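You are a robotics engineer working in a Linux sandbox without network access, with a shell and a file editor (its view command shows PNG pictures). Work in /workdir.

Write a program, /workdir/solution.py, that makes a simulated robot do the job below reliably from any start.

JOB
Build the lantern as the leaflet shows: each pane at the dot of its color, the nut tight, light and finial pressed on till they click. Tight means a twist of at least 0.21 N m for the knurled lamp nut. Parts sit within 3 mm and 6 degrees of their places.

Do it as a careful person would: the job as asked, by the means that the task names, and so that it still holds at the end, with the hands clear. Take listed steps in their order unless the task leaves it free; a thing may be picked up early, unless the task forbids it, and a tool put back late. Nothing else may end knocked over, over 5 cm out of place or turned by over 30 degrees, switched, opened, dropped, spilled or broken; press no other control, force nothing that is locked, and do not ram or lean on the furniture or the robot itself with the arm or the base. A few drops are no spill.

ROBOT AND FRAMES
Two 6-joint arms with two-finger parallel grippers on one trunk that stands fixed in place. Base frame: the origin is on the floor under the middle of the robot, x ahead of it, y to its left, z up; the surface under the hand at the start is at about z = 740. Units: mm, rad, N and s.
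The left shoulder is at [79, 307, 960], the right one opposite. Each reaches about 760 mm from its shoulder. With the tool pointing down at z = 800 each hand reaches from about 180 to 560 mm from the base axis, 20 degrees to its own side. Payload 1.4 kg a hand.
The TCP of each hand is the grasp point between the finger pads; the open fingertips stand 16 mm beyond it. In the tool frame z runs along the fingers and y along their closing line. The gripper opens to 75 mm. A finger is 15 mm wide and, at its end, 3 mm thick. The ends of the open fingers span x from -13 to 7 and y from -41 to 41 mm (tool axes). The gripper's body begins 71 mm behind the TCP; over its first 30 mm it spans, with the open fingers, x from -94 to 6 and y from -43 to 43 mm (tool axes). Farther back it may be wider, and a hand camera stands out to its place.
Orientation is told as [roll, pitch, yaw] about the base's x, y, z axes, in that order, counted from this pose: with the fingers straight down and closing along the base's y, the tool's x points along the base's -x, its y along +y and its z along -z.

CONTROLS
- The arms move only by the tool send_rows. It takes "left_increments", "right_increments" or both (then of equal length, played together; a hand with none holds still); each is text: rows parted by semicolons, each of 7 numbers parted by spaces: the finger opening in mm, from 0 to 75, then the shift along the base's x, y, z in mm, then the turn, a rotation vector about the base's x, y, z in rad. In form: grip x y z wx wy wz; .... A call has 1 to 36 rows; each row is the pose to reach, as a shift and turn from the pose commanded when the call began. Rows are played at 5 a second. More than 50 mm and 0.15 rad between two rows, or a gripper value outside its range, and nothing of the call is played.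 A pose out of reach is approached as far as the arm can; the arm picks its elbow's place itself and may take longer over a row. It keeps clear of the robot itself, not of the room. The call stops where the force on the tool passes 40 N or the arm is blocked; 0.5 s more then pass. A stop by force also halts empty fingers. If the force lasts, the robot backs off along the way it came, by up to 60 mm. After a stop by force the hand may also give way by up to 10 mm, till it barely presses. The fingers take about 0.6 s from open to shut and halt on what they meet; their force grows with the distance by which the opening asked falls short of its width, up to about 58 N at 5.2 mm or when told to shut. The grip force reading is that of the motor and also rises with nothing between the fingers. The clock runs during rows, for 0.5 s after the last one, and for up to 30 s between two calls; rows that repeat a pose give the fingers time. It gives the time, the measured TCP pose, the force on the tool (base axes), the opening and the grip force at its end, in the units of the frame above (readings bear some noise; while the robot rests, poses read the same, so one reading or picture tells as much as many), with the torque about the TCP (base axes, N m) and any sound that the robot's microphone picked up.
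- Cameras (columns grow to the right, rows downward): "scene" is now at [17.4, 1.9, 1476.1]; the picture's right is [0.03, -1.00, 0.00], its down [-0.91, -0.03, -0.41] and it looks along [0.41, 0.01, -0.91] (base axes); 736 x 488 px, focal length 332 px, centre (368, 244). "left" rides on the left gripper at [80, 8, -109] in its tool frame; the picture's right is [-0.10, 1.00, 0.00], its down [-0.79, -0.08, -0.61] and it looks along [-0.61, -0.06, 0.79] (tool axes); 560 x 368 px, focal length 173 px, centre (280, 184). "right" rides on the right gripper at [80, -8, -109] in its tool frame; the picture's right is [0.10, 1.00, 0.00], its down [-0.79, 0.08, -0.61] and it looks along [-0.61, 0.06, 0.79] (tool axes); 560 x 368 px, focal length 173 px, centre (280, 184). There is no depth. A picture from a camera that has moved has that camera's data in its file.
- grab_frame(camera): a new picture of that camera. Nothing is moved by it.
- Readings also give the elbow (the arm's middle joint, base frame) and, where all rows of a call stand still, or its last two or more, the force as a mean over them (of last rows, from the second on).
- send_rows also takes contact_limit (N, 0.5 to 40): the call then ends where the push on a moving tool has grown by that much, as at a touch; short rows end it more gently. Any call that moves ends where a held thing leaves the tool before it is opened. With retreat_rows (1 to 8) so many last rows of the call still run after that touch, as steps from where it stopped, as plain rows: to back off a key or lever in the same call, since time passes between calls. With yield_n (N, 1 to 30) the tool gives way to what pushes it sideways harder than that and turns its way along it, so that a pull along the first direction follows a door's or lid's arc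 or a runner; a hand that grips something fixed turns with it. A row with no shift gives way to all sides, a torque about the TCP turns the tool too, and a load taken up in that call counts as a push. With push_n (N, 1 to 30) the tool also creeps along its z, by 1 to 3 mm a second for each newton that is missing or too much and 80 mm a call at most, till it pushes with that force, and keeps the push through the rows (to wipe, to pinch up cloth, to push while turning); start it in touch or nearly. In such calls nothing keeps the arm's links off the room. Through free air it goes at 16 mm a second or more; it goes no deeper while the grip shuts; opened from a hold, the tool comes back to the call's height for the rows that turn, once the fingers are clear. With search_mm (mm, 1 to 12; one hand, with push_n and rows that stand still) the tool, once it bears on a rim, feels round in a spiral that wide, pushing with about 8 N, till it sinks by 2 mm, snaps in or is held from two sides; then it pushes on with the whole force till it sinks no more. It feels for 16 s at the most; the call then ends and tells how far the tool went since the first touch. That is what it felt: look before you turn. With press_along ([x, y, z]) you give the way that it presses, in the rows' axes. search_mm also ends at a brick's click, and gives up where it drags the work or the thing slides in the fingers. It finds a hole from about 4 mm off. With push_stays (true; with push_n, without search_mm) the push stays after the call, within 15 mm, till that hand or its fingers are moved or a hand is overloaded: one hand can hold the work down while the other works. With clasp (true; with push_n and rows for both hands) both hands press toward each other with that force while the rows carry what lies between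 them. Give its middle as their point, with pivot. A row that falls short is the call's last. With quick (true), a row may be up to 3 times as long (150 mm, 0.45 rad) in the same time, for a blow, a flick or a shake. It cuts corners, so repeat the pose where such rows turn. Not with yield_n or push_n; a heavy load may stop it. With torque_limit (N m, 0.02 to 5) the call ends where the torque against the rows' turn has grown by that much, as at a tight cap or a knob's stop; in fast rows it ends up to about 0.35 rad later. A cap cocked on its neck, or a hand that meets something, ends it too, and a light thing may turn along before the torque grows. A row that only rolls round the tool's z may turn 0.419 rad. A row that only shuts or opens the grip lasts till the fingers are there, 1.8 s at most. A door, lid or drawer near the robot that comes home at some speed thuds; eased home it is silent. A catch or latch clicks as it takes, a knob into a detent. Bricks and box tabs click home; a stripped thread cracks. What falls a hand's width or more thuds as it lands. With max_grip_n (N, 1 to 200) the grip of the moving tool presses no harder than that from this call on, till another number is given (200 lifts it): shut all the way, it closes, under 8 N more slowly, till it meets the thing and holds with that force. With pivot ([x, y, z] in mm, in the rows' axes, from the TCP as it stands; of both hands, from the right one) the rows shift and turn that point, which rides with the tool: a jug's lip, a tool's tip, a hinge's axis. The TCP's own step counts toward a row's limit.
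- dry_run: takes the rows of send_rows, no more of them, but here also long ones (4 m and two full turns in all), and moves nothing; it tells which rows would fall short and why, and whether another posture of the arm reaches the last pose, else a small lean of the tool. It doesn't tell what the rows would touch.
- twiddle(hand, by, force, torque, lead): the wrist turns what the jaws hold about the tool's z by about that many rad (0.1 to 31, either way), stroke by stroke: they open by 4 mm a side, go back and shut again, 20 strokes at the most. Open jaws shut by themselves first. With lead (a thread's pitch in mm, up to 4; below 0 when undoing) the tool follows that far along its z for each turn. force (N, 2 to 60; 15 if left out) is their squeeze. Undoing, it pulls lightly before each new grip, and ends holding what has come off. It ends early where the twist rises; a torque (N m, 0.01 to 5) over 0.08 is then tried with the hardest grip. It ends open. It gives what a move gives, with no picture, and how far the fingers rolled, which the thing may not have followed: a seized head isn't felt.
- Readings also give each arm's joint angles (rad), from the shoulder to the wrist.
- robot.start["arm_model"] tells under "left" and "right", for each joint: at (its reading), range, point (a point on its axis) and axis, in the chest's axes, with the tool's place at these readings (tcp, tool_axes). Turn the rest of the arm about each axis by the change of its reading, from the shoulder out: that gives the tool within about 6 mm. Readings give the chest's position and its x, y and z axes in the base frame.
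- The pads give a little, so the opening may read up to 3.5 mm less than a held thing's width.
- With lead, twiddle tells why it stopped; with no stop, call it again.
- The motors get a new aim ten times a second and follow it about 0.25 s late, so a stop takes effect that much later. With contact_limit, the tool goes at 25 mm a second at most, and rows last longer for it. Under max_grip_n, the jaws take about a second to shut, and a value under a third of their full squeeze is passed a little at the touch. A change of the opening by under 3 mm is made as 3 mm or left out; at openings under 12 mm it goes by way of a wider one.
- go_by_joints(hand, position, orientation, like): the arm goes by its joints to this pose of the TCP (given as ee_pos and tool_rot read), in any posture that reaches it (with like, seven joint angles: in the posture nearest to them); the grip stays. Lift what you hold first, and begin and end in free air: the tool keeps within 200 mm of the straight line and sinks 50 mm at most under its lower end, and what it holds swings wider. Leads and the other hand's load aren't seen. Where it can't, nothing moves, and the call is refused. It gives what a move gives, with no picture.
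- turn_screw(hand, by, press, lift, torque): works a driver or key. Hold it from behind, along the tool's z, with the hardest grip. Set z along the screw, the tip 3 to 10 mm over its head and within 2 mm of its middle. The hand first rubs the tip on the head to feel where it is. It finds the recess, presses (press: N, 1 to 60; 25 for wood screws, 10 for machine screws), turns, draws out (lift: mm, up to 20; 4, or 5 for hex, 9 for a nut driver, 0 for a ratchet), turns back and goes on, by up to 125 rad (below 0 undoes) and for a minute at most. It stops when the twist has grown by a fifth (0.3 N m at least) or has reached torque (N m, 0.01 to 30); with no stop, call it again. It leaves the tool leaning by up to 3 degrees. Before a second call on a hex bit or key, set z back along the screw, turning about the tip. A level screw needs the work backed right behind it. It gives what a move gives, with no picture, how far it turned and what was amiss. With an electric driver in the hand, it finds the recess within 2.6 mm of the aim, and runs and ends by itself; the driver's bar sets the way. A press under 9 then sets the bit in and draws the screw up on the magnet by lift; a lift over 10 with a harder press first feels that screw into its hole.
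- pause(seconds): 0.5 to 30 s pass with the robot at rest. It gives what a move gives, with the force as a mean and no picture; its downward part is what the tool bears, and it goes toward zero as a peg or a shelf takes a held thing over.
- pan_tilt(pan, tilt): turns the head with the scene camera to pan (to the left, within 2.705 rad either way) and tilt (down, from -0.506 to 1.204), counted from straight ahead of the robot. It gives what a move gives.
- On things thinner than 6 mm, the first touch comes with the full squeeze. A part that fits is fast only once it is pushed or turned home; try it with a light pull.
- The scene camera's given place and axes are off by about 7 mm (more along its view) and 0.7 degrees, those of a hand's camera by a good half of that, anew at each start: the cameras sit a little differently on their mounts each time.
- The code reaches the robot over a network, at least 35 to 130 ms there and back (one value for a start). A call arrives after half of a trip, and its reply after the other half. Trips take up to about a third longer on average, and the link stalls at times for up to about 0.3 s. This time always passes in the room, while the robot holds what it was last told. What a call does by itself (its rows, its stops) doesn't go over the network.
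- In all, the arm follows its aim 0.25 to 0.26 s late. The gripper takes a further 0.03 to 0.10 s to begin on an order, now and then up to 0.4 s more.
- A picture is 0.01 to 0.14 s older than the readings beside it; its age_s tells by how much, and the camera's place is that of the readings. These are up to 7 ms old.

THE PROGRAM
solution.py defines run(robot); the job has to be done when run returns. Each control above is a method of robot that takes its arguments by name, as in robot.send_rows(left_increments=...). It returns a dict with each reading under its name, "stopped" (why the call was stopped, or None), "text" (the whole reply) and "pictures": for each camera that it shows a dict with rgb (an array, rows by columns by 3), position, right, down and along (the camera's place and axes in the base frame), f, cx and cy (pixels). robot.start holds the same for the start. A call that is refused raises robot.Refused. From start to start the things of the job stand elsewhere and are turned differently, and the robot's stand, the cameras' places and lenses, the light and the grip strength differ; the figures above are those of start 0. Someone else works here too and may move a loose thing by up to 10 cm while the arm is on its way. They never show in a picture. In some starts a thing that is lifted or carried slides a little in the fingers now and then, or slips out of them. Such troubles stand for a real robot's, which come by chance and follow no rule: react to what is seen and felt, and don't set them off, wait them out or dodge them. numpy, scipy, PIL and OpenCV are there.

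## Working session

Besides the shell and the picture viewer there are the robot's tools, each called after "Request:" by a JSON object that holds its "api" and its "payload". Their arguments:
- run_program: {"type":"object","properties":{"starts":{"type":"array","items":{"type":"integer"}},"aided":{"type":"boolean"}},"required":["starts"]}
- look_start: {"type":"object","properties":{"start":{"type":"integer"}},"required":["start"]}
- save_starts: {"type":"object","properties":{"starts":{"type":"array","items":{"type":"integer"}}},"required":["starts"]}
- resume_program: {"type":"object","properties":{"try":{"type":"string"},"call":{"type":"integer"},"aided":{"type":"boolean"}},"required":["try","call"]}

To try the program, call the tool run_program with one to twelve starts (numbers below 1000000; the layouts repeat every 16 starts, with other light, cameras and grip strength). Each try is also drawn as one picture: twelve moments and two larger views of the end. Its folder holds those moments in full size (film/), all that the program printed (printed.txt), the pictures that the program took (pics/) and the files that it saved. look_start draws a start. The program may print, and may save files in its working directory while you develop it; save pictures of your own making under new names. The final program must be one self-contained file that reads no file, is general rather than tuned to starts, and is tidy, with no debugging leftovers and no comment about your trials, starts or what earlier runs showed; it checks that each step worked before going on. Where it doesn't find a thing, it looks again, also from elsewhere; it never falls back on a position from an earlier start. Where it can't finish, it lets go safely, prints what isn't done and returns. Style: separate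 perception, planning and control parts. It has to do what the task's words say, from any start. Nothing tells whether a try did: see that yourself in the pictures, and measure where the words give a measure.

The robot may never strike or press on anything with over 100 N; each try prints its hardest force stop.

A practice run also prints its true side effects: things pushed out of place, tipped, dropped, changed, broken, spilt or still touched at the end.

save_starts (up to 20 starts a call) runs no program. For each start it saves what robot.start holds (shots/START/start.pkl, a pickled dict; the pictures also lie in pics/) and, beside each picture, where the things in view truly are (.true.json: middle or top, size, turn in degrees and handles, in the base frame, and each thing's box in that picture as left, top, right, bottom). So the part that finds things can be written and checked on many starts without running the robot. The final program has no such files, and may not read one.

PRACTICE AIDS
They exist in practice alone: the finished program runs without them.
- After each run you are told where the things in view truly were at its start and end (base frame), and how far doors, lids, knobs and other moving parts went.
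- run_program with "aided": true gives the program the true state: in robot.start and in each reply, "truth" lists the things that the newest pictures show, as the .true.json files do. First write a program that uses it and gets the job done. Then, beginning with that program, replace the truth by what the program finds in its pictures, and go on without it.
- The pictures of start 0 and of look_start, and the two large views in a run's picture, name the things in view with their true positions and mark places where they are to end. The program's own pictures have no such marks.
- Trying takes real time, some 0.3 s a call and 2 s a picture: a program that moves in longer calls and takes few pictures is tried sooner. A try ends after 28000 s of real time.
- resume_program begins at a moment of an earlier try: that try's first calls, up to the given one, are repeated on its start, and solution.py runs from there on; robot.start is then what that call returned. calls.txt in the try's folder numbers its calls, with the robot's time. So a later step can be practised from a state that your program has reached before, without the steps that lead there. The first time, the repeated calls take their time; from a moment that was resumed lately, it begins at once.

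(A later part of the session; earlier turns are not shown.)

```bash
cd /workdir; cat dev/p6_plan.py
```

```text
# =============================================================================
# Planning, part 1: what is where, and free paths.
# =============================================================================

SPOTS = table_grid(20, (160, -560), (690, 500))


class World:
    """Everything the arms have to keep clear of."""

    FAR = 40.0
    BETWEEN_ARMS = 32.0
    NOBODY = np.zeros((0, 3)), np.zeros(0)

    def __init__(self, arms):
        self.arms = arms
        self.things = [Thing("stand", np.eye(4))]
        self.places = []
        self.bare = np.zeros(len(SPOTS), bool)
        self.mishaps = {arm: [] for arm in arms}

    def standing(self, ignore=()):
        """The things that are not in a hand."""
        held = [arm.load for arm in self.arms]
        return [thing for thing in self.things if thing not in held and thing not in ignore]

    def of_kind(self, kind):
        return [thing for thing in self.things if thing.kind == kind]

    def group(self, thing):
        """The fixture that the thing is or stands in, and all that stands in it."""
        fixture = thing.carrier or thing
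        return [fixture] + [other for other in self.standing() if other.carrier is fixture]

    def is_free(self, place):
        return not any(thing.place is place for thing in self.things)

    def is_filled(self, place):
        return any(thing.place is place and thing.seated and thing.dot == place.dot for thing in self.things)

    def other(self, arm):
        return next(candidate for candidate in self.arms if candidate is not arm)

    def clearance(self, points, ignore=()):
        return np.min([thing.shape.clearance(apply(inverse(thing.pose), points)) for thing in self.standing(ignore)], axis=0)

    def room(self, arm, angles, gap, load=None, ignore=(), others=None):
        """The least clearance of the arm at each set of joint angles.

        others are balls (centres, radii) that take the place of the other arm as it stands.
        """
        centres, radii = arm_balls(arm, angles, gap, load)
        gaps = np.minimum(centres[..., 2] - TABLE - radii, self.FAR)
        low, high = (centres - radii[:, None]).min(axis=(0, 1)), (centres + radii[:, None]).max(axis=(0, 1))
        for thing in self.standing(ignore):
            corners = apply(thing.pose, thing.shape.corners)
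            if np.any(corners.min(axis=0) > high + self.FAR) or np.any(corners.max(axis=0) < low - self.FAR):
                continue
            local = apply(inverse(thing.pose), centres)
            beyond = np.maximum(thing.shape.bounds[0] - local, local - thing.shape.bounds[1])
            boxed = np.linalg.norm(np.maximum(beyond, 0), axis=-1)
            near = boxed - radii < gaps
            if near.any():
                distance = np.maximum(thing.shape.clearance(local[near]), np.where(boxed > 0, boxed, -1e6)[near])
                gaps[near] = np.minimum(gaps[near], distance - np.broadcast_to(radii, near.shape)[near])
        room = np.minimum(gaps.min(axis=1), arm.model.linkage.body_clearance(angles) - 1)
        if others is None:
            other = self.other(arm)
            others = arm_balls(other, other.angles, other.gap, other.carried)
        points = others[0].reshape(-1, 3)
        sizes = np.broadcast_to(others[1] + self.BETWEEN_ARMS, others[0].shape[:-1]).ravel()
        near = np.all((points + sizes[:, None] > low - self.FAR) & (points - sizes[:, None] < high + self.FAR), axis=1)
        if near.any():
            room = np.minimum(room, [(cdist(pose, points[near]) - sizes[near] - radii[:, None]).min() for pose in centres])
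        return room


def move_all(group, motion):
    for thing in group:
        thing.pose = motion @ thing.pose


def arm_balls(arm, angles, gap, load=None):
    """Centres (poses x balls x 3) and radii of balls that fill the arm; load is (shape, pose in the tool)."""
    tool, joints = arm.model.chain(np.atleast_2d(angles))
    balls = Hand.balls(round(gap))
    if load:
        balls = np.vstack([balls, np.c_[apply(load[1], load[0].balls[:, :3]), load[0].balls[:, 3]]])
    hand = balls[:, :3] @ tool[:, :3, :3].transpose(0, 2, 1) + tool[:, None, :3, 3]
    root, shoulder, elbow, wrist, centre, _ = np.moveaxis(joints, 1, 0)
    outward = unit(np.cross(centre - wrist, np.cross(UP, shoulder - root)))
    forearm = [elbow + share * (wrist - elbow) for share in (0.0, 0.25, 0.5, 0.75, 1.0)]
    motor = [centre, (wrist + centre) / 2 + 45 * outward, centre + 50 * outward, centre + 78 * outward]
    return np.concatenate([hand, np.stack(forearm + motor, axis=1)], axis=1), np.r_[balls[:, 3], [50] * 5, 45, [40] * 3]


def column(pose, rise, spacing=15.0):
    """The pose and copies of it straight above, up to rise."""
    return np.array([shifted(pose, UP * z) for z in np.linspace(0, rise, math.ceil(rise / spacing) + 1)])


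def plan_route(world, arm, goal, gap, others=None, wanted=18.0):
    """Finely sampled legs of joint angles from where the arm is to the tool pose goal, or None.

    Away from its ends the route also keeps above small things that may have been moved unseen.
    """
    rng = np.random.default_rng(0)
    root = arm.model.linkage.root
    near = [via for end in (arm.pose, goal)
            for via in (*column(end, 210, 35)[1:], *(end @ frame(-UP * back) for back in (40, 90)))]
    far = [tool_pose(root + heading(turn) * rng.uniform(180, 480) + UP * rng.uniform(0, 170),
                     turn + rng.uniform(-1, 1), rng.uniform(0, 1.1)) for turn in arm.side * rng.uniform(-1.3, 1.1, 60)]
    nodes, margin = arm.model.joints(np.array([arm.pose, goal] + near + far))
    if margin[1] < 0:
        return None
    nodes[0], margin[:2] = arm.angles, 1.0
    tolls = np.where(np.arange(len(nodes)) < 2 + len(near), 45.0, 130.0)[margin > 0.08]
    nodes = nodes[margin > 0.08]

    def free(angles):
        centres, radii = arm_balls(arm, angles, gap, arm.carried)
        return np.c_[world.room(arm, angles, gap, arm.carried, others=others), (centres[..., 2] - radii).min(axis=1) - TABLE]

    room = free(nodes)
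    if room[1, 0] < 2:
        return None
    keep = (room[:, 0] > np.minimum(wanted, room[:2, 0].min() - 1)) | (np.arange(len(nodes)) < 2)
    nodes, room, tolls = nodes[keep], room[keep], tolls[keep]
    marks = np.c_[arm.model.tool(nodes)[:, :3, 3], 200 * nodes]
    cost, legs = cdist(marks, marks) + tolls + tolls[:, None], {}
    for _ in range(400):
        distance, previous = dijkstra(cost, indices=1, return_predecessors=True)
        if not np.isfinite(distance[0]):
            break
        stops = [0]
        while stops[-1] != 1:
            stops.append(previous[stops[-1]])
        for a, b in zip(stops, stops[1:]):
            if (a, b) not in legs:
                leg = np.linspace(nodes[a], nodes[b], math.ceil(length(marks[a] - marks[b]) / 22) + 5)
                off = cdist(arm.model.tool(leg)[:, :2, 3], marks[:2, :2])
                needed = (room[:2] - 2 + np.maximum(off - 3, 0)[..., None] * (0.2, 0.5)).min(axis=1)
                if np.any(free(leg) < np.minimum(needed, (wanted, 70))):
                    cost[a, b] = cost[b, a] = np.inf
                    break
                legs[a, b] = leg
        else:
            return [legs[pair] for pair in zip(stops, stops[1:])]
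    return None


def plan_routes(world, goals, gaps):
    """Routes for one or both arms, in an order in which they could go one after the other; or None."""
    for order in itertools.permutations(goals):
        routes, others = {}, None
        for arm in order:
            routes[arm] = plan_route(world, arm, goals[arm], gaps[arm], others)
            if routes[arm] is None:
                break
            others = arm_balls(arm, routes[arm][-1][-1], gaps[arm], arm.carried)
        else:
            return routes
    return None


def distances_between(first, second):
    """The clearance between two arms, for each pose of the one and each of the other; both are given as balls."""
    sizes = first[1][:, None] + second[1] + World.BETWEEN_ARMS
    return np.array([[(cdist(a, b) - sizes).min() for b in second[0]] for a in first[0]])


def least_delay(first, second):
    """By how many rows the second of two arms has to wait; each is given as the balls along its track."""
    gaps = distances_between(first, second)
    needed = min(15.0, gaps[-1].min(), gaps[:, 0].min())
    rows = np.arange(sum(gaps.shape))[:, None]
    for delay in range(len(gaps)):
        if gaps[np.clip(rows + (-2, -1, 0, 1), 0, len(gaps) - 1), np.clip(rows - delay, 0, gaps.shape[1] - 1)].min() >= needed:
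            return delay
    return len(gaps)


# =============================================================================
# Planning, part 2: grips, moves and viewpoints.
# =============================================================================

Grip = collections.namedtuple("Grip", "pose width cost")
Move = collections.namedtuple("Move", "cost arm thing grip tool place spin aim")
Strokes = collections.namedtuple("Strokes", "arm grip low high door")
NO_MOVE = Move(np.inf, *[None] * 7)
HOVER, SWING_GAP = 45.0, 58.0


def opening(grip):
    return min(grip.width + 22, Hand.OPEN)


def grip_at(kind, yaw, tilt, shift=(0, 0, 0), skew=0.0):
    """The pose of the tool in the part's axes."""
    handling = HANDLING[kind]
    return frame(UP * handling.height + shift, (skew, 0, 0)) @ tool_pose((0, 0, 0), yaw, tilt) \
        @ frame((0, 0, handling.beyond - Hand.LEVELS[0]))


@functools.lru_cache
def grips_of(kind, rough=False):
    handling = HANDLING[kind]
    return [Grip(grip_at(kind, way.yaw * DEG, tilt * DEG, way.shift, way.skew * DEG), way.width or handling.width,
                 way.cost + abs(abs(tilt) - 90 if rough else tilt - handling.tilt) / 40)
            for way in (ROUGH_WAYS if rough else WAYS).get(kind, [Way()])
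            for tilt in ([*range(-140, -30, 10), *range(40, 150, 10)] if rough else range(-120, 125, 5))]


def posture_cost(angles, margin):
    """Postures near a limit, with a twisted wrist, or far out or across are the less accurate ones."""
    cost = 4 * np.maximum(0, 0.35 - margin) + 0.15 * (angles[..., 4:] ** 2).sum(axis=-1)
    cost += np.maximum(0, angles[..., 1] - 0.6) + np.maximum(0, np.abs(angles[..., 0]) - 0.9)
    return np.where(margin > 0.08, cost, np.inf)


class Reach:
    """The ways for one arm to have a part at one pose, and to go straight up from there, in each of some grips.

    Ways that are like one in which the arm has had a mishap cost more.
    """

    def __init__(self, world, arm, thing, pose, rise, grips=None):
        self.world, self.arm, self.thing, self.pose, self.rise = world, arm, thing, pose, rise
        self.grips = grips or grips_of(thing.kind)
        turns = HANDLING[thing.kind].turns
        spins = np.array([upright((0, 0, 0), k * 2 * math.pi / turns) for k in range(turns)])
        self.tools = pose @ spins @ np.array([grip.pose for grip in self.grips])[:, None]
        angles, margin = arm.model.joints(np.stack([self.tools, frame(UP * rise) @ self.tools]))
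        slant = np.abs(self.tools[..., 2, 1])
        self.costs = posture_cost(angles[0], margin.min(axis=0)) + np.where(slant < 0.2, 20 * slant, np.inf)
        for mishap in world.mishaps[arm]:
            near = np.linalg.norm((self.tools - mishap)[..., :2, 3], axis=-1) < 25
            alike = (self.tools * mishap)[..., :3, :3].sum(axis=(-1, -2)) > 1 + 2 * math.cos(20 * DEG)
            self.costs += 0.8 * (near & alike)
        self.bounds = self.costs.min(axis=1)
        self.known = {}

    def best(self, index):
        """Cost and tool pose of the best way that is free in this grip."""
        if index not in self.known:
            self.known[index] = np.inf, None
            for turn in np.argsort(self.costs[index]):
                cost, tool = self.costs[index, turn], self.tools[index, turn]
                if cost >= min(self.known[index][0], 12):
                    break
                path = self.arm.model.joints(column(shifted(tool, UP * 4), self.rise - 4))[0]
                room = np.min([self.world.room(self.arm, path, gap, ignore=[self.thing], others=World.NOBODY)
                               for gap in (self.grips[index].width, opening(self.grips[index]))], axis=0)
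                cost += 0.1 * max(0, 14 - room[1:].min()) + 0.3 * max(0, 4 - room[0]) + 3 * self.hidden(tool)
                if room[0] > 2.5 and room[1:].min() > 3.5 and cost < self.known[index][0]:
                    self.known[index] = cost, tool
        return self.known[index]

    def hidden(self, tool):
        """The share of the part that things apart from its own fixture would hide from the hand's camera."""
        points, eye = apply(self.pose, self.thing.shape.inner), apply(tool, self.arm.model.mount()[:3, 3])
        others = [thing for thing in self.world.standing([self.thing]) if not thing.place and thing.kind not in RACKS]
        return np.mean([hidden_by(others, points, eye + UP * height) for height in (9, HOVER)])


def lift_for(thing):
    return max(HOVER, thing.place.entry + 20 if thing.place else 0)


def reaches(world, thing, pose, rise, grips=None):
    return [Reach(world, arm, thing, pose, rise, grips) for arm in world.arms]


def cheapest_move(picks, puts, place, limit=np.inf):
    """The best way, if it costs less than limit, to take a part as in one of the picks and set it down as in the puts."""
    puts = {put.arm: put for put in puts}
    costs = np.array([grip.cost for grip in picks[0].grips])
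    bounds = np.array([costs + pick.bounds + puts[pick.arm].bounds for pick in picks])
    best = NO_MOVE._replace(cost=limit)
    for which, index in zip(*np.unravel_index(np.argsort(bounds, axis=None), bounds.shape)):
        if bounds[which, index] >= best.cost:
            break
        pick = picks[which]
        grip, (cost, tool) = pick.grips[index], puts[pick.arm].best(index)
        cost += grip.cost
        if cost + pick.bounds[index] < best.cost and cost + pick.best(index)[0] < best.cost:
            best = Move(cost + pick.best(index)[0], pick.arm, pick.thing, grip, pick.best(index)[1],
                        place, inverse(place.pose) @ tool @ inverse(grip.pose), place)
    return best if best.arm else NO_MOVE


def table_places(world, thing, near, count=4):
    """Places on bare table for the part, in the ways it can rest there."""
    size = thing.shape.radius
    about = cdist(SPOTS, SPOTS) < size + 35
    free = (about & world.bare).sum(axis=1) >= 0.85 * about.sum(axis=1).max()
    free &= world.clearance(SPOTS + UP * 5, [thing]) > size + 45
    costs, places = np.where(free, np.linalg.norm((SPOTS - near)[:, :2], axis=1), np.inf), []
    rest, period = LOOKS[thing.kind][1][0]
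    while len(places) < count * max(1, period // 45) and np.isfinite(costs.min()):
        spot = SPOTS[costs.argmin()]
        costs[np.linalg.norm(SPOTS - spot, axis=1) < 90] = np.inf
        for yaw in np.arange(max(1, period // 45)) * 45 * DEG:
            pose = upright((0, 0, 0), yaw) @ rest
            places.append(Place(thing.kind, shifted(pose, spot - apply(pose, thing.shape.middle) * (1, 1, 0))))
    return places


def plan_move(world, things, places, spare):
    """The next move toward filling the places, the hardest one first.

    Where no arm can both take a part and set it in, it first goes to one of the spare places or onto the table.
    """
    picks = {thing: reaches(world, thing, thing.pose, lift_for(thing)) for thing in things}
    options = []
    for place in places:
        fitting = [thing for thing in things if thing.dot == place.dot]
        puts = reaches(world, fitting[0], place.pose, place.entry + 25)
        options.append((cheapest_move([pick for thing in fitting for pick in picks[thing]], puts, place), place, puts, fitting))
    best, place, puts, fitting = max(options, key=lambda option: option[0].cost)
    for thing in fitting:
        for on_table, rough, worth in ((False, False, 3.0), (True, False, 6.0), (True, True, 30.0)):
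            if best.cost > worth:
                stages = table_places(world, thing, (thing.middle + place.pose[:3, 3]) / 2) if on_table else spare
                takes = reaches(world, thing, thing.pose, lift_for(thing), grips_of(thing.kind, True)) if rough else picks[thing]
                best = staged_move(world, takes, [stage for stage in stages if stage is not place], puts, place, best)
    return best


def staged_move(world, picks, stages, puts, place, best):
    """The first of two moves that bring a part to its place by way of one of the stages, if they beat the best so far."""
    thing = picks[0].thing
    grips = [grip for index, grip in enumerate(picks[0].grips) if stages and any(
        grip.cost + pick.bounds[index] < best.cost and pick.best(index)[1] is not None for pick in picks)]
    if grips:
        picks = reaches(world, thing, thing.pose, lift_for(thing), grips)
        for stage in stages:
            first = cheapest_move(picks, reaches(world, thing, stage.pose, stage.entry + 25, grips), stage, best.cost - 1.5)
            if first.arm:
                onward = reaches(world, thing, stage.pose, max(HOVER, stage.entry + 20))
                cost = first.cost + 1.5 + cheapest_move(onward, puts, place, best.cost - first.cost - 1.5).cost
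                best = first._replace(cost=cost, aim=place) if cost < best.cost else best
    return best


def plan_press(world, thing):
    """The most upright grip in which a hand can press on a part that stands in its place."""
    grips = [grip._replace(cost=4 * math.acos(-grip.pose[2, 2])) for grip in grips_of(thing.kind)]
    ways = reaches(world, thing, thing.pose, HOVER, grips)
    return cheapest_move(ways, ways, thing.place)


def plan_strokes(world, nut):
    """How the nut can be turned farthest in one go, or None."""
    headings, best = np.arange(-180, 181, 5) * DEG, (0.0, None)
    for arm, tilt in itertools.product(world.arms, range(15, 50, 5)):
        grip = grip_at("nut", 0.0, tilt * DEG, UP)
        tools = np.array([upright(nut.pose[:3, 3], a) @ grip for a in headings])
        angles, margin = arm.model.joints(tools)
        free, above = margin > 0.1, arm.model.joints(frame(UP * HOVER) @ tools)[1]
        if free.any():
            free[free] = world.room(arm, angles[free], SWING_GAP, ignore=[nut], others=World.NOBODY) > 1.5
        ends = np.flatnonzero(np.diff(np.r_[0, free, 0])).reshape(-1, 2)
        for low, high in zip(headings[ends[:, 0]], headings[ends[:, 1] - 1]):
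            spare = max(0.0, high - low - 205 * DEG) / 2
            merit = high - low - 2 * spare - abs(tilt - 20) * DEG
            doors = np.where((headings >= low) & (headings <= high), above, -1)
            if merit > best[0] and doors.max() > 0.08:
                best = merit, Strokes(arm, grip, low + spare, high - spare, headings[doors.argmax()])
    return best[1]


def viewpoints(world, arm, points, ray_cost, distances, downs, others=None):
    """Tool poses from which the hand's camera has the points in view, best first.

    ray_cost rates a direction of the line of sight; downs are the depressions (degrees) to try.
    """
    target, mount = points.mean(axis=0), arm.model.mount()
    line = target - (arm.pose @ mount)[:3, 3]
    rays, tools, costs, ray_of = [unit(line)], [arm.pose], [max(length(line), min(distances)) / 100 - 0.5], [0]
    for turn, down in itertools.product(np.arange(-140, 141, 20) * DEG, np.array(downs) * DEG):
        rays.append(heading(turn) * math.cos(down) - UP * math.sin(down))
        for aside, above in itertools.product((-0.7, -0.35, 0.0, 0.35, 0.7), (0.15, 0.45)):
            tool = tool_pose((0, 0, 0), turn + aside, 53 * DEG - down + above)
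            for distance in distances:
                tools.append(shifted(tool, target - rays[-1] * distance - tool[:3, :3] @ mount[:3, 3]))
                costs.append(distance / 100 + 0.3 * abs(aside))
                ray_of.append(len(rays) - 1)
    angles, margin = arm.model.joints(np.array(tools))
    usable = np.flatnonzero((margin > 0.08) & (np.array(costs) < max(distances) / 100 + 0.25))
    rated = {ray: ray_cost(rays[ray]) for ray in {ray_of[k] for k in usable}}
    costs = np.array(costs) + 4 * np.maximum(0, 0.25 - margin) + 0.2 * np.abs(angles - arm.angles).max(axis=1)
    for k in sorted(usable, key=lambda k: costs[k] + rated[ray_of[k]]):
        if np.isfinite(rated[ray_of[k]]) and in_view(arm, tools[k], points) \
                and world.room(arm, angles[k], arm.gap, arm.carried, others=others)[0] > 20:
            yield tools[k]


def in_view(arm, tool, points):
    """Whether the points are in the hand camera's picture, and clear of its own fingers."""
    local = apply(inverse(tool @ arm.model.mount()), points)
    return np.all(np.abs(local[:, :2]) < local[:, 2:] * (1.3, 0.85)) and not np.any(
        Hand.shape(arm.side, round(arm.gap)).hides(apply(inverse(tool), points), arm.model.mount()[:3, 3], 3.0))


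def watch_spots(world, arm, tool, place):
    """Where the other hand's camera best sees what the worker's own cannot: how far off the held part's tip is."""
    entering = shifted(tool, UP * (place.entry + 4))
    held = Thing(arm.load.kind, entering @ arm.in_tool)
    hand = Hand.shape(arm.side, round(arm.gap))
    things = world.standing() + [Thing("hand", entering @ frame((x, 0, 3)), hand) for x in (-4, 4)]
    tip = apply(held.pose, place.tip)
    depth = unit(tip - (entering @ arm.model.mount())[:3, 3])

    def ray_cost(ray):
        points, tangents = visible_edges([held], things, tip - ray * 170)
        weights = 1 / (1 + (np.linalg.norm(points - tip, axis=1) / 30) ** 2)
        gain = weights @ (unit(np.cross(ray, tangents)) @ depth) ** 2
        return -1.2 * math.log(gain) + abs(ray[2] + 0.45) if gain > 1.5 else np.inf

    swept = arm_balls(arm, arm.model.joints(column(tool, max(place.entry + 25, HOVER), 40))[0], arm.gap + 20, arm.carried)
    points = tip + np.array(list(itertools.product((-12, 12), (-12, 12), (-35, 15))))
    return viewpoints(world, world.other(arm), points, ray_cost, (150, 190, 240, 300), (15, 28, 40, 55), swept)


def look_spots(world, arm, point):
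    """Where the hand's camera has a close and free view down on a point."""
    def ray_cost(ray):
        return np.inf if hidden_by(world.standing(), point[None], point - ray * 250)[0] else abs(ray[2] + 0.85)

    points = point + np.array(list(itertools.product((-30, 30), (-30, 30), (0,))))
    return viewpoints(world, arm, points, ray_cost, (200, 260, 330), (40, 55, 70), World.NOBODY)


def calibration_spots(arm, base):
    """Poses in quite different postures, from which the hand's camera sees the base."""
    centre = base.pose[:3, 3]
    radial = azimuth(centre - arm.model.linkage.root)
    for back, up, aside, tilt in ((60, 236, 0, 25), (40, 226, -50, 25), (40, 226, 50, 25), (0, 226, 0, 45), (130, 216, 0, 5),
                                  (100, 166, -40, 30), (90, 136, -60, 15), (90, 136, 0, 45), (90, 136, 60, 15),
                                  (100, 166, 40, 30)):
        tools = np.array([tool_pose(centre - heading(radial + aside * DEG / 2) * (back + more) + UP * up,
                                    radial + aside * DEG, tilt * DEG) for more in range(0, 140, 20)])
        yield tools[arm.model.joints(tools)[1] > 0.08]


def rest_pose(arm):
    return tool_pose((230, 400 * arm.side, 1030), 20 * DEG * arm.side, 25 * DEG)
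```

```bash
cd /workdir; cat dev/p7_control.py dev/p9_job.py
```

```text
# =============================================================================
# Control, part 1: the link to the robot, and the arms.
# =============================================================================

class Trouble(Exception):
    """A step did not go as planned."""


class Link:
    """Passes calls to the robot and keeps its latest readings."""

    MOST_ROWS = 36

    def __init__(self, robot):
        self.robot, self.readings = robot, robot.start
        self.clicks = 0

    def call(self, control, **arguments):
        try:
            self.readings = getattr(self.robot, control)(**arguments)
        except self.robot.Refused as refusal:
            raise Trouble(f"{control} was refused: {refusal}") from refusal
        self.clicks += any(line.startswith("heard") and ("snap" in line or "click" in line)
                           for line in self.readings["text"].splitlines())
        return self.readings

    def picture(self, camera):
        return View(self.robot.grab_frame(camera=camera)["pictures"][camera])

    def play(self, tracks, **options):
        """Play each arm's rows of grip and joint angles, as steps from its present pose; tells whether a limit ended it."""
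        count, widest = max(map(len, tracks.values())), 0.149 * (3 if options.get("quick") else 1)
        tracks = {arm: track[np.minimum(np.arange(count), len(track) - 1)] for arm, track in tracks.items()}
        poses = {arm: np.concatenate([[arm.read_pose], arm.model.linkage.chain(track[:, 1:])[0]])
                 for arm, track in tracks.items()}
        done = 0
        while done < count:
            steps = {arm: increments(poses[arm][done:done + self.MOST_ROWS + 1], widest) for arm in tracks}
            taken, texts = min(map(len, steps.values())), {}
            for arm, track in tracks.items():
                rows = np.c_[track[done:done + taken, 0], steps[arm][:taken]]
                texts[arm.name + "_increments"] = ";".join(" ".join(f"{value:.4f}" for value in row) for row in rows)
                arm.grip = rows[-1, 0]
            reply = self.call("send_rows", **texts, **options)
            done += taken
            for arm in tracks:
                if arm.load and not arm.holds:
                    raise Trouble(f"the {arm.load.kind} has left the {arm.name} hand")
            if reply["stopped"] and options.keys() & {"contact_limit", "torque_limit", "search_mm"}:
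                return True
            if reply["stopped"]:
                raise Trouble(f"an arm was held up: {reply['stopped']}")
            if "out of reach" in reply["text"] and "push_n" not in options and any(
                    length((arm.read_pose - poses[arm][done])[:3, 3]) > 15 for arm in tracks):
                raise Trouble("an arm fell short of its aim")
        return False


def increments(poses, widest):
    """Steps from the first pose to the others, for as long as their turns differ by less than widest."""
    steps = [np.zeros(6)]
    for pose in poses[1:]:
        step = difference(pose, poses[0])
        if length(step[3:] - steps[-1][3:]) > math.pi:
            step[3:] -= 2 * math.pi * unit(step[3:])
        if len(steps) > 1 and length(step[3:] - steps[-1][3:]) > widest:
            break
        steps.append(step)
    return np.array(steps[1:])


class Arm:
    """One arm. Poses are true ones as far as they are known; joint angles are as the motors read them."""

    LEAD = np.array([10, 14, 14, 26, 16, 16]) * 1e-3

    def __init__(self, link, name):
        self.link, self.name, self.side = link, name, SIDES[name]
        self.model = Calibration(self.side, link.readings["chest position"])
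        self.grip = min(self.gap, Hand.OPEN)
        self.load, self.in_tool, self.width = None, None, 0.0
        self.drift = np.eye(4)

    def reading(self, key):
        return self.link.readings[f"{self.name}_{key}"]

    @property
    def read_pose(self):
        return frame(self.reading("ee_pos"), Rotation.from_euler("xyz", self.reading("tool_rot")).as_matrix() @ TOOL_DOWN)

    @property
    def angles(self):
        return self.model.linkage.joints(self.read_pose)[0]

    @property
    def pose(self):
        return self.model.tool(self.angles)

    @property
    def gap(self):
        return float(self.reading("finger_gap"))

    @property
    def holds(self):
        return self.gap > self.width - min(6.0, 0.7 * self.width)

    @property
    def carried(self):
        return (self.load.shape, self.in_tool) if self.load else None

    @property
    def load_pose(self):
        """The held part's pose, put right by the drift that the latest pictures showed."""
        return self.drift @ self.pose @ self.in_tool

    def picture(self):
        view = self.link.picture(self.name)
        view.angles, view.tool = self.angles, self.pose
        view.pose = view.tool @ self.model.mount()
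        view.blockers = [(Hand.shape(self.side, round(self.gap)), inverse(self.model.mount()), 1.5)]
        return view

    def track(self, rows, grip=None):
        return np.c_[np.full(len(rows), np.clip(self.grip if grip is None else grip, 0, Hand.OPEN)), rows]

    def send(self, rows, grip=None, **options):
        return self.link.play({self: self.track(rows, grip)}, **options)

    def still(self, count):
        return np.tile(self.angles, (count, 1))

    def paced(self, path, speed):
        """Rows that follow a finely sampled path of joint angles at speed (mm/s), easing in and out."""
        poses = self.model.linkage.chain(path)[0]
        steps = np.array([difference(b, a) for a, b in zip(poses, poses[1:])])
        turns = np.maximum(np.linalg.norm(steps[:, 3:], axis=1), np.abs(np.diff(path, axis=0)).max(axis=1))
        progress = np.r_[0, np.cumsum(np.maximum(np.linalg.norm(steps[:, :3], axis=1) * 5 / speed, turns / 0.135) + 1e-9)]
        pace = np.ones(math.ceil(progress[-1]))
        if len(pace) > 2:
            pace = np.r_[0.4, pace[1:], 0.6, 0.25]
        marks = np.cumsum(pace) / pace.sum() * progress[-1]
        return np.column_stack([np.interp(marks, progress, joint) for joint in path.T])

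    def rows(self, legs, speed, land=False):
        """Rows along the legs. To land is to end from above, each joint always from the same side,
        so that its friction repeats and the next step can make up for it."""
        there = legs[-1][-1]
        way, ending = np.zeros(6), [0.0]
        if land:
            way = self.model.joints(shifted(self.model.tool(there), UP * 8))[0] - there
            way, ending = np.copysign(np.maximum(np.abs(way), self.LEAD), way + 1e-3), [1, 1, 0.6, 0.25, 0, 0, 0]
        legs = legs[:-1] + [legs[-1] + np.linspace(0, 1, len(legs[-1]))[:, None] * way]
        return np.vstack([self.paced(leg, speed) for leg in legs] + [there + np.outer(ending, way)])

    def line_to(self, target):
        path, margin = self.model.joints(straight_line(self.pose, target))
        if margin[1:].min() < min(0.0, margin[0]):
            raise Trouble(f"the {self.name} arm cannot go straight there")
        return [path]

    def open(self, gap):
        self.load = None
        self.send(self.still(2), gap)

    def rise(self, height, speed=90.0, **options):
        """Go straight up, as far as the arm reaches; tells whether a limit ended it."""
        path, margin = self.model.joints(column(self.pose, height, 5))
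        path = np.vstack([path[:1], path[:np.argmin(np.r_[margin, -1] > min(0.02, margin[0] - 0.005))]])
        return self.send(self.rows([path], speed), **options)

    def lower(self, depth):
        """Go straight down by depth, very slowly at first, or till something is in the way."""
        if depth > 0:
            drops = np.r_[1.5, 3.2, 5.0, 7.0, np.arange(10, depth - 4, 5), depth - 3, depth - 1, depth]
            rows, margin = self.model.joints(np.array([shifted(self.pose, -UP * drop) for drop in np.unique(drops.clip(0, depth))]))
            if margin.min() < 0:
                raise Trouble(f"the {self.name} arm cannot go straight down")
            self.send(rows, contact_limit=10)

    def come_down(self, target):
        self.send(self.rows(self.line_to(target), 100.0, land=True))

    def settle(self, target, point, tolerance, tries=6):
        """Come down again and again till a point of the tool is that near its place, seen from above."""
        for attempt in range(tries):
            self.come_down(nudged(self.pose, difference(target, self.pose) * (1.0 if attempt < 2 else 0.6)))
            miss = apply(self.pose, point) - apply(target, point)
            note('   settle', miss)
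            if length(miss[:2]) < tolerance * (1 + attempt / tries) and abs(miss[2]) < 1.5:
                break

    def pushing(self, force):
        """Options with which the tool creeps truly downward till it pushes with that force."""
        here, below = self.model.linkage.chain(self.model.joints(np.array([self.pose, shifted(self.pose, -UP)]))[0])[0]
        return {"push_n": force, "press_along": unit((below - here)[:3, 3]).round(4).tolist()}

    def press(self, forces, clicks):
        """Push down with each force in turn for as long as the tool sinks, till the link has heard more than so many clicks."""
        for force in forces:
            for _ in range(4):
                if self.link.clicks > clicks:
                    return
                before = self.pose[2, 3]
                self.send(self.still(6), **self.pushing(force))
                note('   press', force, self.pose[2, 3] - before, brief(self))
                if before - self.pose[2, 3] < 3:
                    break


# =============================================================================
# The job.
# =============================================================================

class Job:
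    """Builds the lantern step by step, and gets over what goes wrong on the way."""

    PATIENCE = 6

    def __init__(self, robot):
        self.link = Link(robot)
        self.world = World([Arm(self.link, name) for name in SIDES])
        self.mover = Mover(self.link, self.world)
        self.scout = Scout(self.link, self.world, self.mover)
        self.fitter = Fitter(self.link, self.world, self.mover)
        self.steps, self.nut_tight = [], False
        self.move = NO_MOVE

    def prepare(self):
        self.steps = leaflet_steps(self.scout.survey())
        self.world.places += [place for places in self.steps for place in places]

    def build(self):
        for places in self.steps:
            for count in range(1, len(places) + 1):
                self.persist(self.fill, places, count)
            if places[0].kind == "nut":
                self.persist(self.tighten, places)
            print(f"done: {places[0].kind}")

    def persist(self, work, *arguments):
        """Do a piece of work; after a trouble, draw back and go on from how things then stand."""
        for attempt in range(self.PATIENCE):
            try:
                if attempt:
                    self.draw_back()
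                return work(*arguments)
            except Trouble as trouble:
                note('TROUBLE', trouble)
                checkpoint(self, 'trouble')
                print(f"trouble: {trouble}")
        raise Trouble("too many troubles at one step")

    def draw_back(self):
        """Lift the working hand clear, find what got lost, and put down what is still held."""
        world, arm = self.world, self.move.arm
        if arm:
            world.mishaps[arm].append(arm.pose)
            self.fitter.withdraw(self.move)
        for thing in world.standing():
            if not thing.sure and thing.kind != "finial":
                self.scout.look_again(thing)
        if arm and arm.load:
            self.put_aside(arm)

    def put_aside(self, arm):
        """Set the held part in a rack or on the table, to take it anew."""
        world, thing = self.world, arm.load
        racks = [place for place in world.places
                 if place.kind == thing.kind and place.carrier.kind in RACKS and world.is_free(place)]
        for place in racks + table_places(world, thing, arm.pose[:3, 3]):
            tool = Reach(world, arm, thing, place.pose, place.entry + 25, [self.move.grip]).best(0)[1]
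            if tool is not None:
                self.move = self.move._replace(place=place, spin=inverse(place.pose) @ tool @ inverse(self.move.grip.pose))
                return self.fitter.put(self.move)
        raise Trouble(f"there is no room to put the {thing.kind} down")

    def fill(self, places, count):
        """Move parts till so many of the places are filled."""
        for _ in range(6):
            if sum(map(self.world.is_filled, places)) >= count:
                return
            checkpoint(self)
            self.move, action = self.next_move(places)
            note('MOVE', action.__name__, self.move.thing.kind, self.move.arm.name, self.move.cost, 'tilt', math.acos(-self.move.grip.pose[2, 2]) / DEG,
                 'from', self.move.thing.pose[:3, 3], 'to', self.move.place.pose[:3, 3], 'stage' * (self.move.place is not self.move.aim), 'clock', self.link.readings.get('clock'))
            action(self.move)
        raise Trouble(f"the {places[0].kind} does not get to its place")

    def next_move(self, places):
        """What to do next toward filling these places: a move, and the skill that makes it."""
        world, kind = self.world, places[0].kind
        for thing in world.of_kind(kind):
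            if not thing.sure:
                self.scout.look_again(thing)
        wanted = [place for place in places if not world.is_filled(place)]
        things = [thing for thing in world.of_kind(kind) if thing.place in wanted or thing.place not in places]
        astray = [thing for thing in things if thing.place in places]
        if self.move.aim in wanted and self.move.thing.place is self.move.place is not self.move.aim:
            things, wanted = [self.move.thing], [self.move.aim]
        elif astray:
            thing, things = astray[0], astray[:1]
            if thing.dot == thing.place.dot and thing.presses < 1 + HANDLING[kind].clicks \
                    and (thing.pose - thing.place.pose)[2, 3] < thing.place.safe and (move := plan_press(world, thing)).arm:
                return move, self.fitter.press_home
        wanted = [place for place in wanted if any(thing.dot == place.dot and (thing.place is place or world.is_free(place))
                                                   for thing in things)]
        spare = [place for place in world.places if place.kind == kind and world.is_free(place)]
        move = plan_move(world, things, wanted, spare) if wanted else NO_MOVE
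        if not move.arm:
            raise Trouble(f"no hand can bring a {kind} to its place")
        return move, self.fitter.carry

    def tighten(self, places):
        self.fill(places, 1)
        checkpoint(self)
        screwer = Screwer(self.world, self.mover, self.world.of_kind("nut")[0])
        self.move = NO_MOVE._replace(arm=screwer.arm)
        screwer.screw_home()
        self.nut_tight = True

    def finish(self):
        """Let go of whatever is held, take the hands away, and say what is not done."""
        for ending in (self.let_go, self.mover.rest):
            try:
                ending()
            except Trouble as trouble:
                print(f"trouble: {trouble}")
        undone = [place.kind for places in self.steps for place in places if not self.world.is_filled(place)]
        undone += ["tightening the nut"] * (not self.nut_tight) if self.steps else ["everything"]
        print("not done: " + ", ".join(undone) if undone else "the lantern is built")

    def let_go(self):
        for arm in self.world.arms:
            if arm.load:
                arm.lower(min(arm.load_pose[2, 3] - TABLE, 175))
                arm.open(arm.gap + 16)
                arm.rise(2 * HOVER)


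def run(robot):
    job = Job(robot)
    try:
        job.prepare()
        job.build()
    except Exception as error:
        print(f"stopped: {error}")
    job.finish()
```

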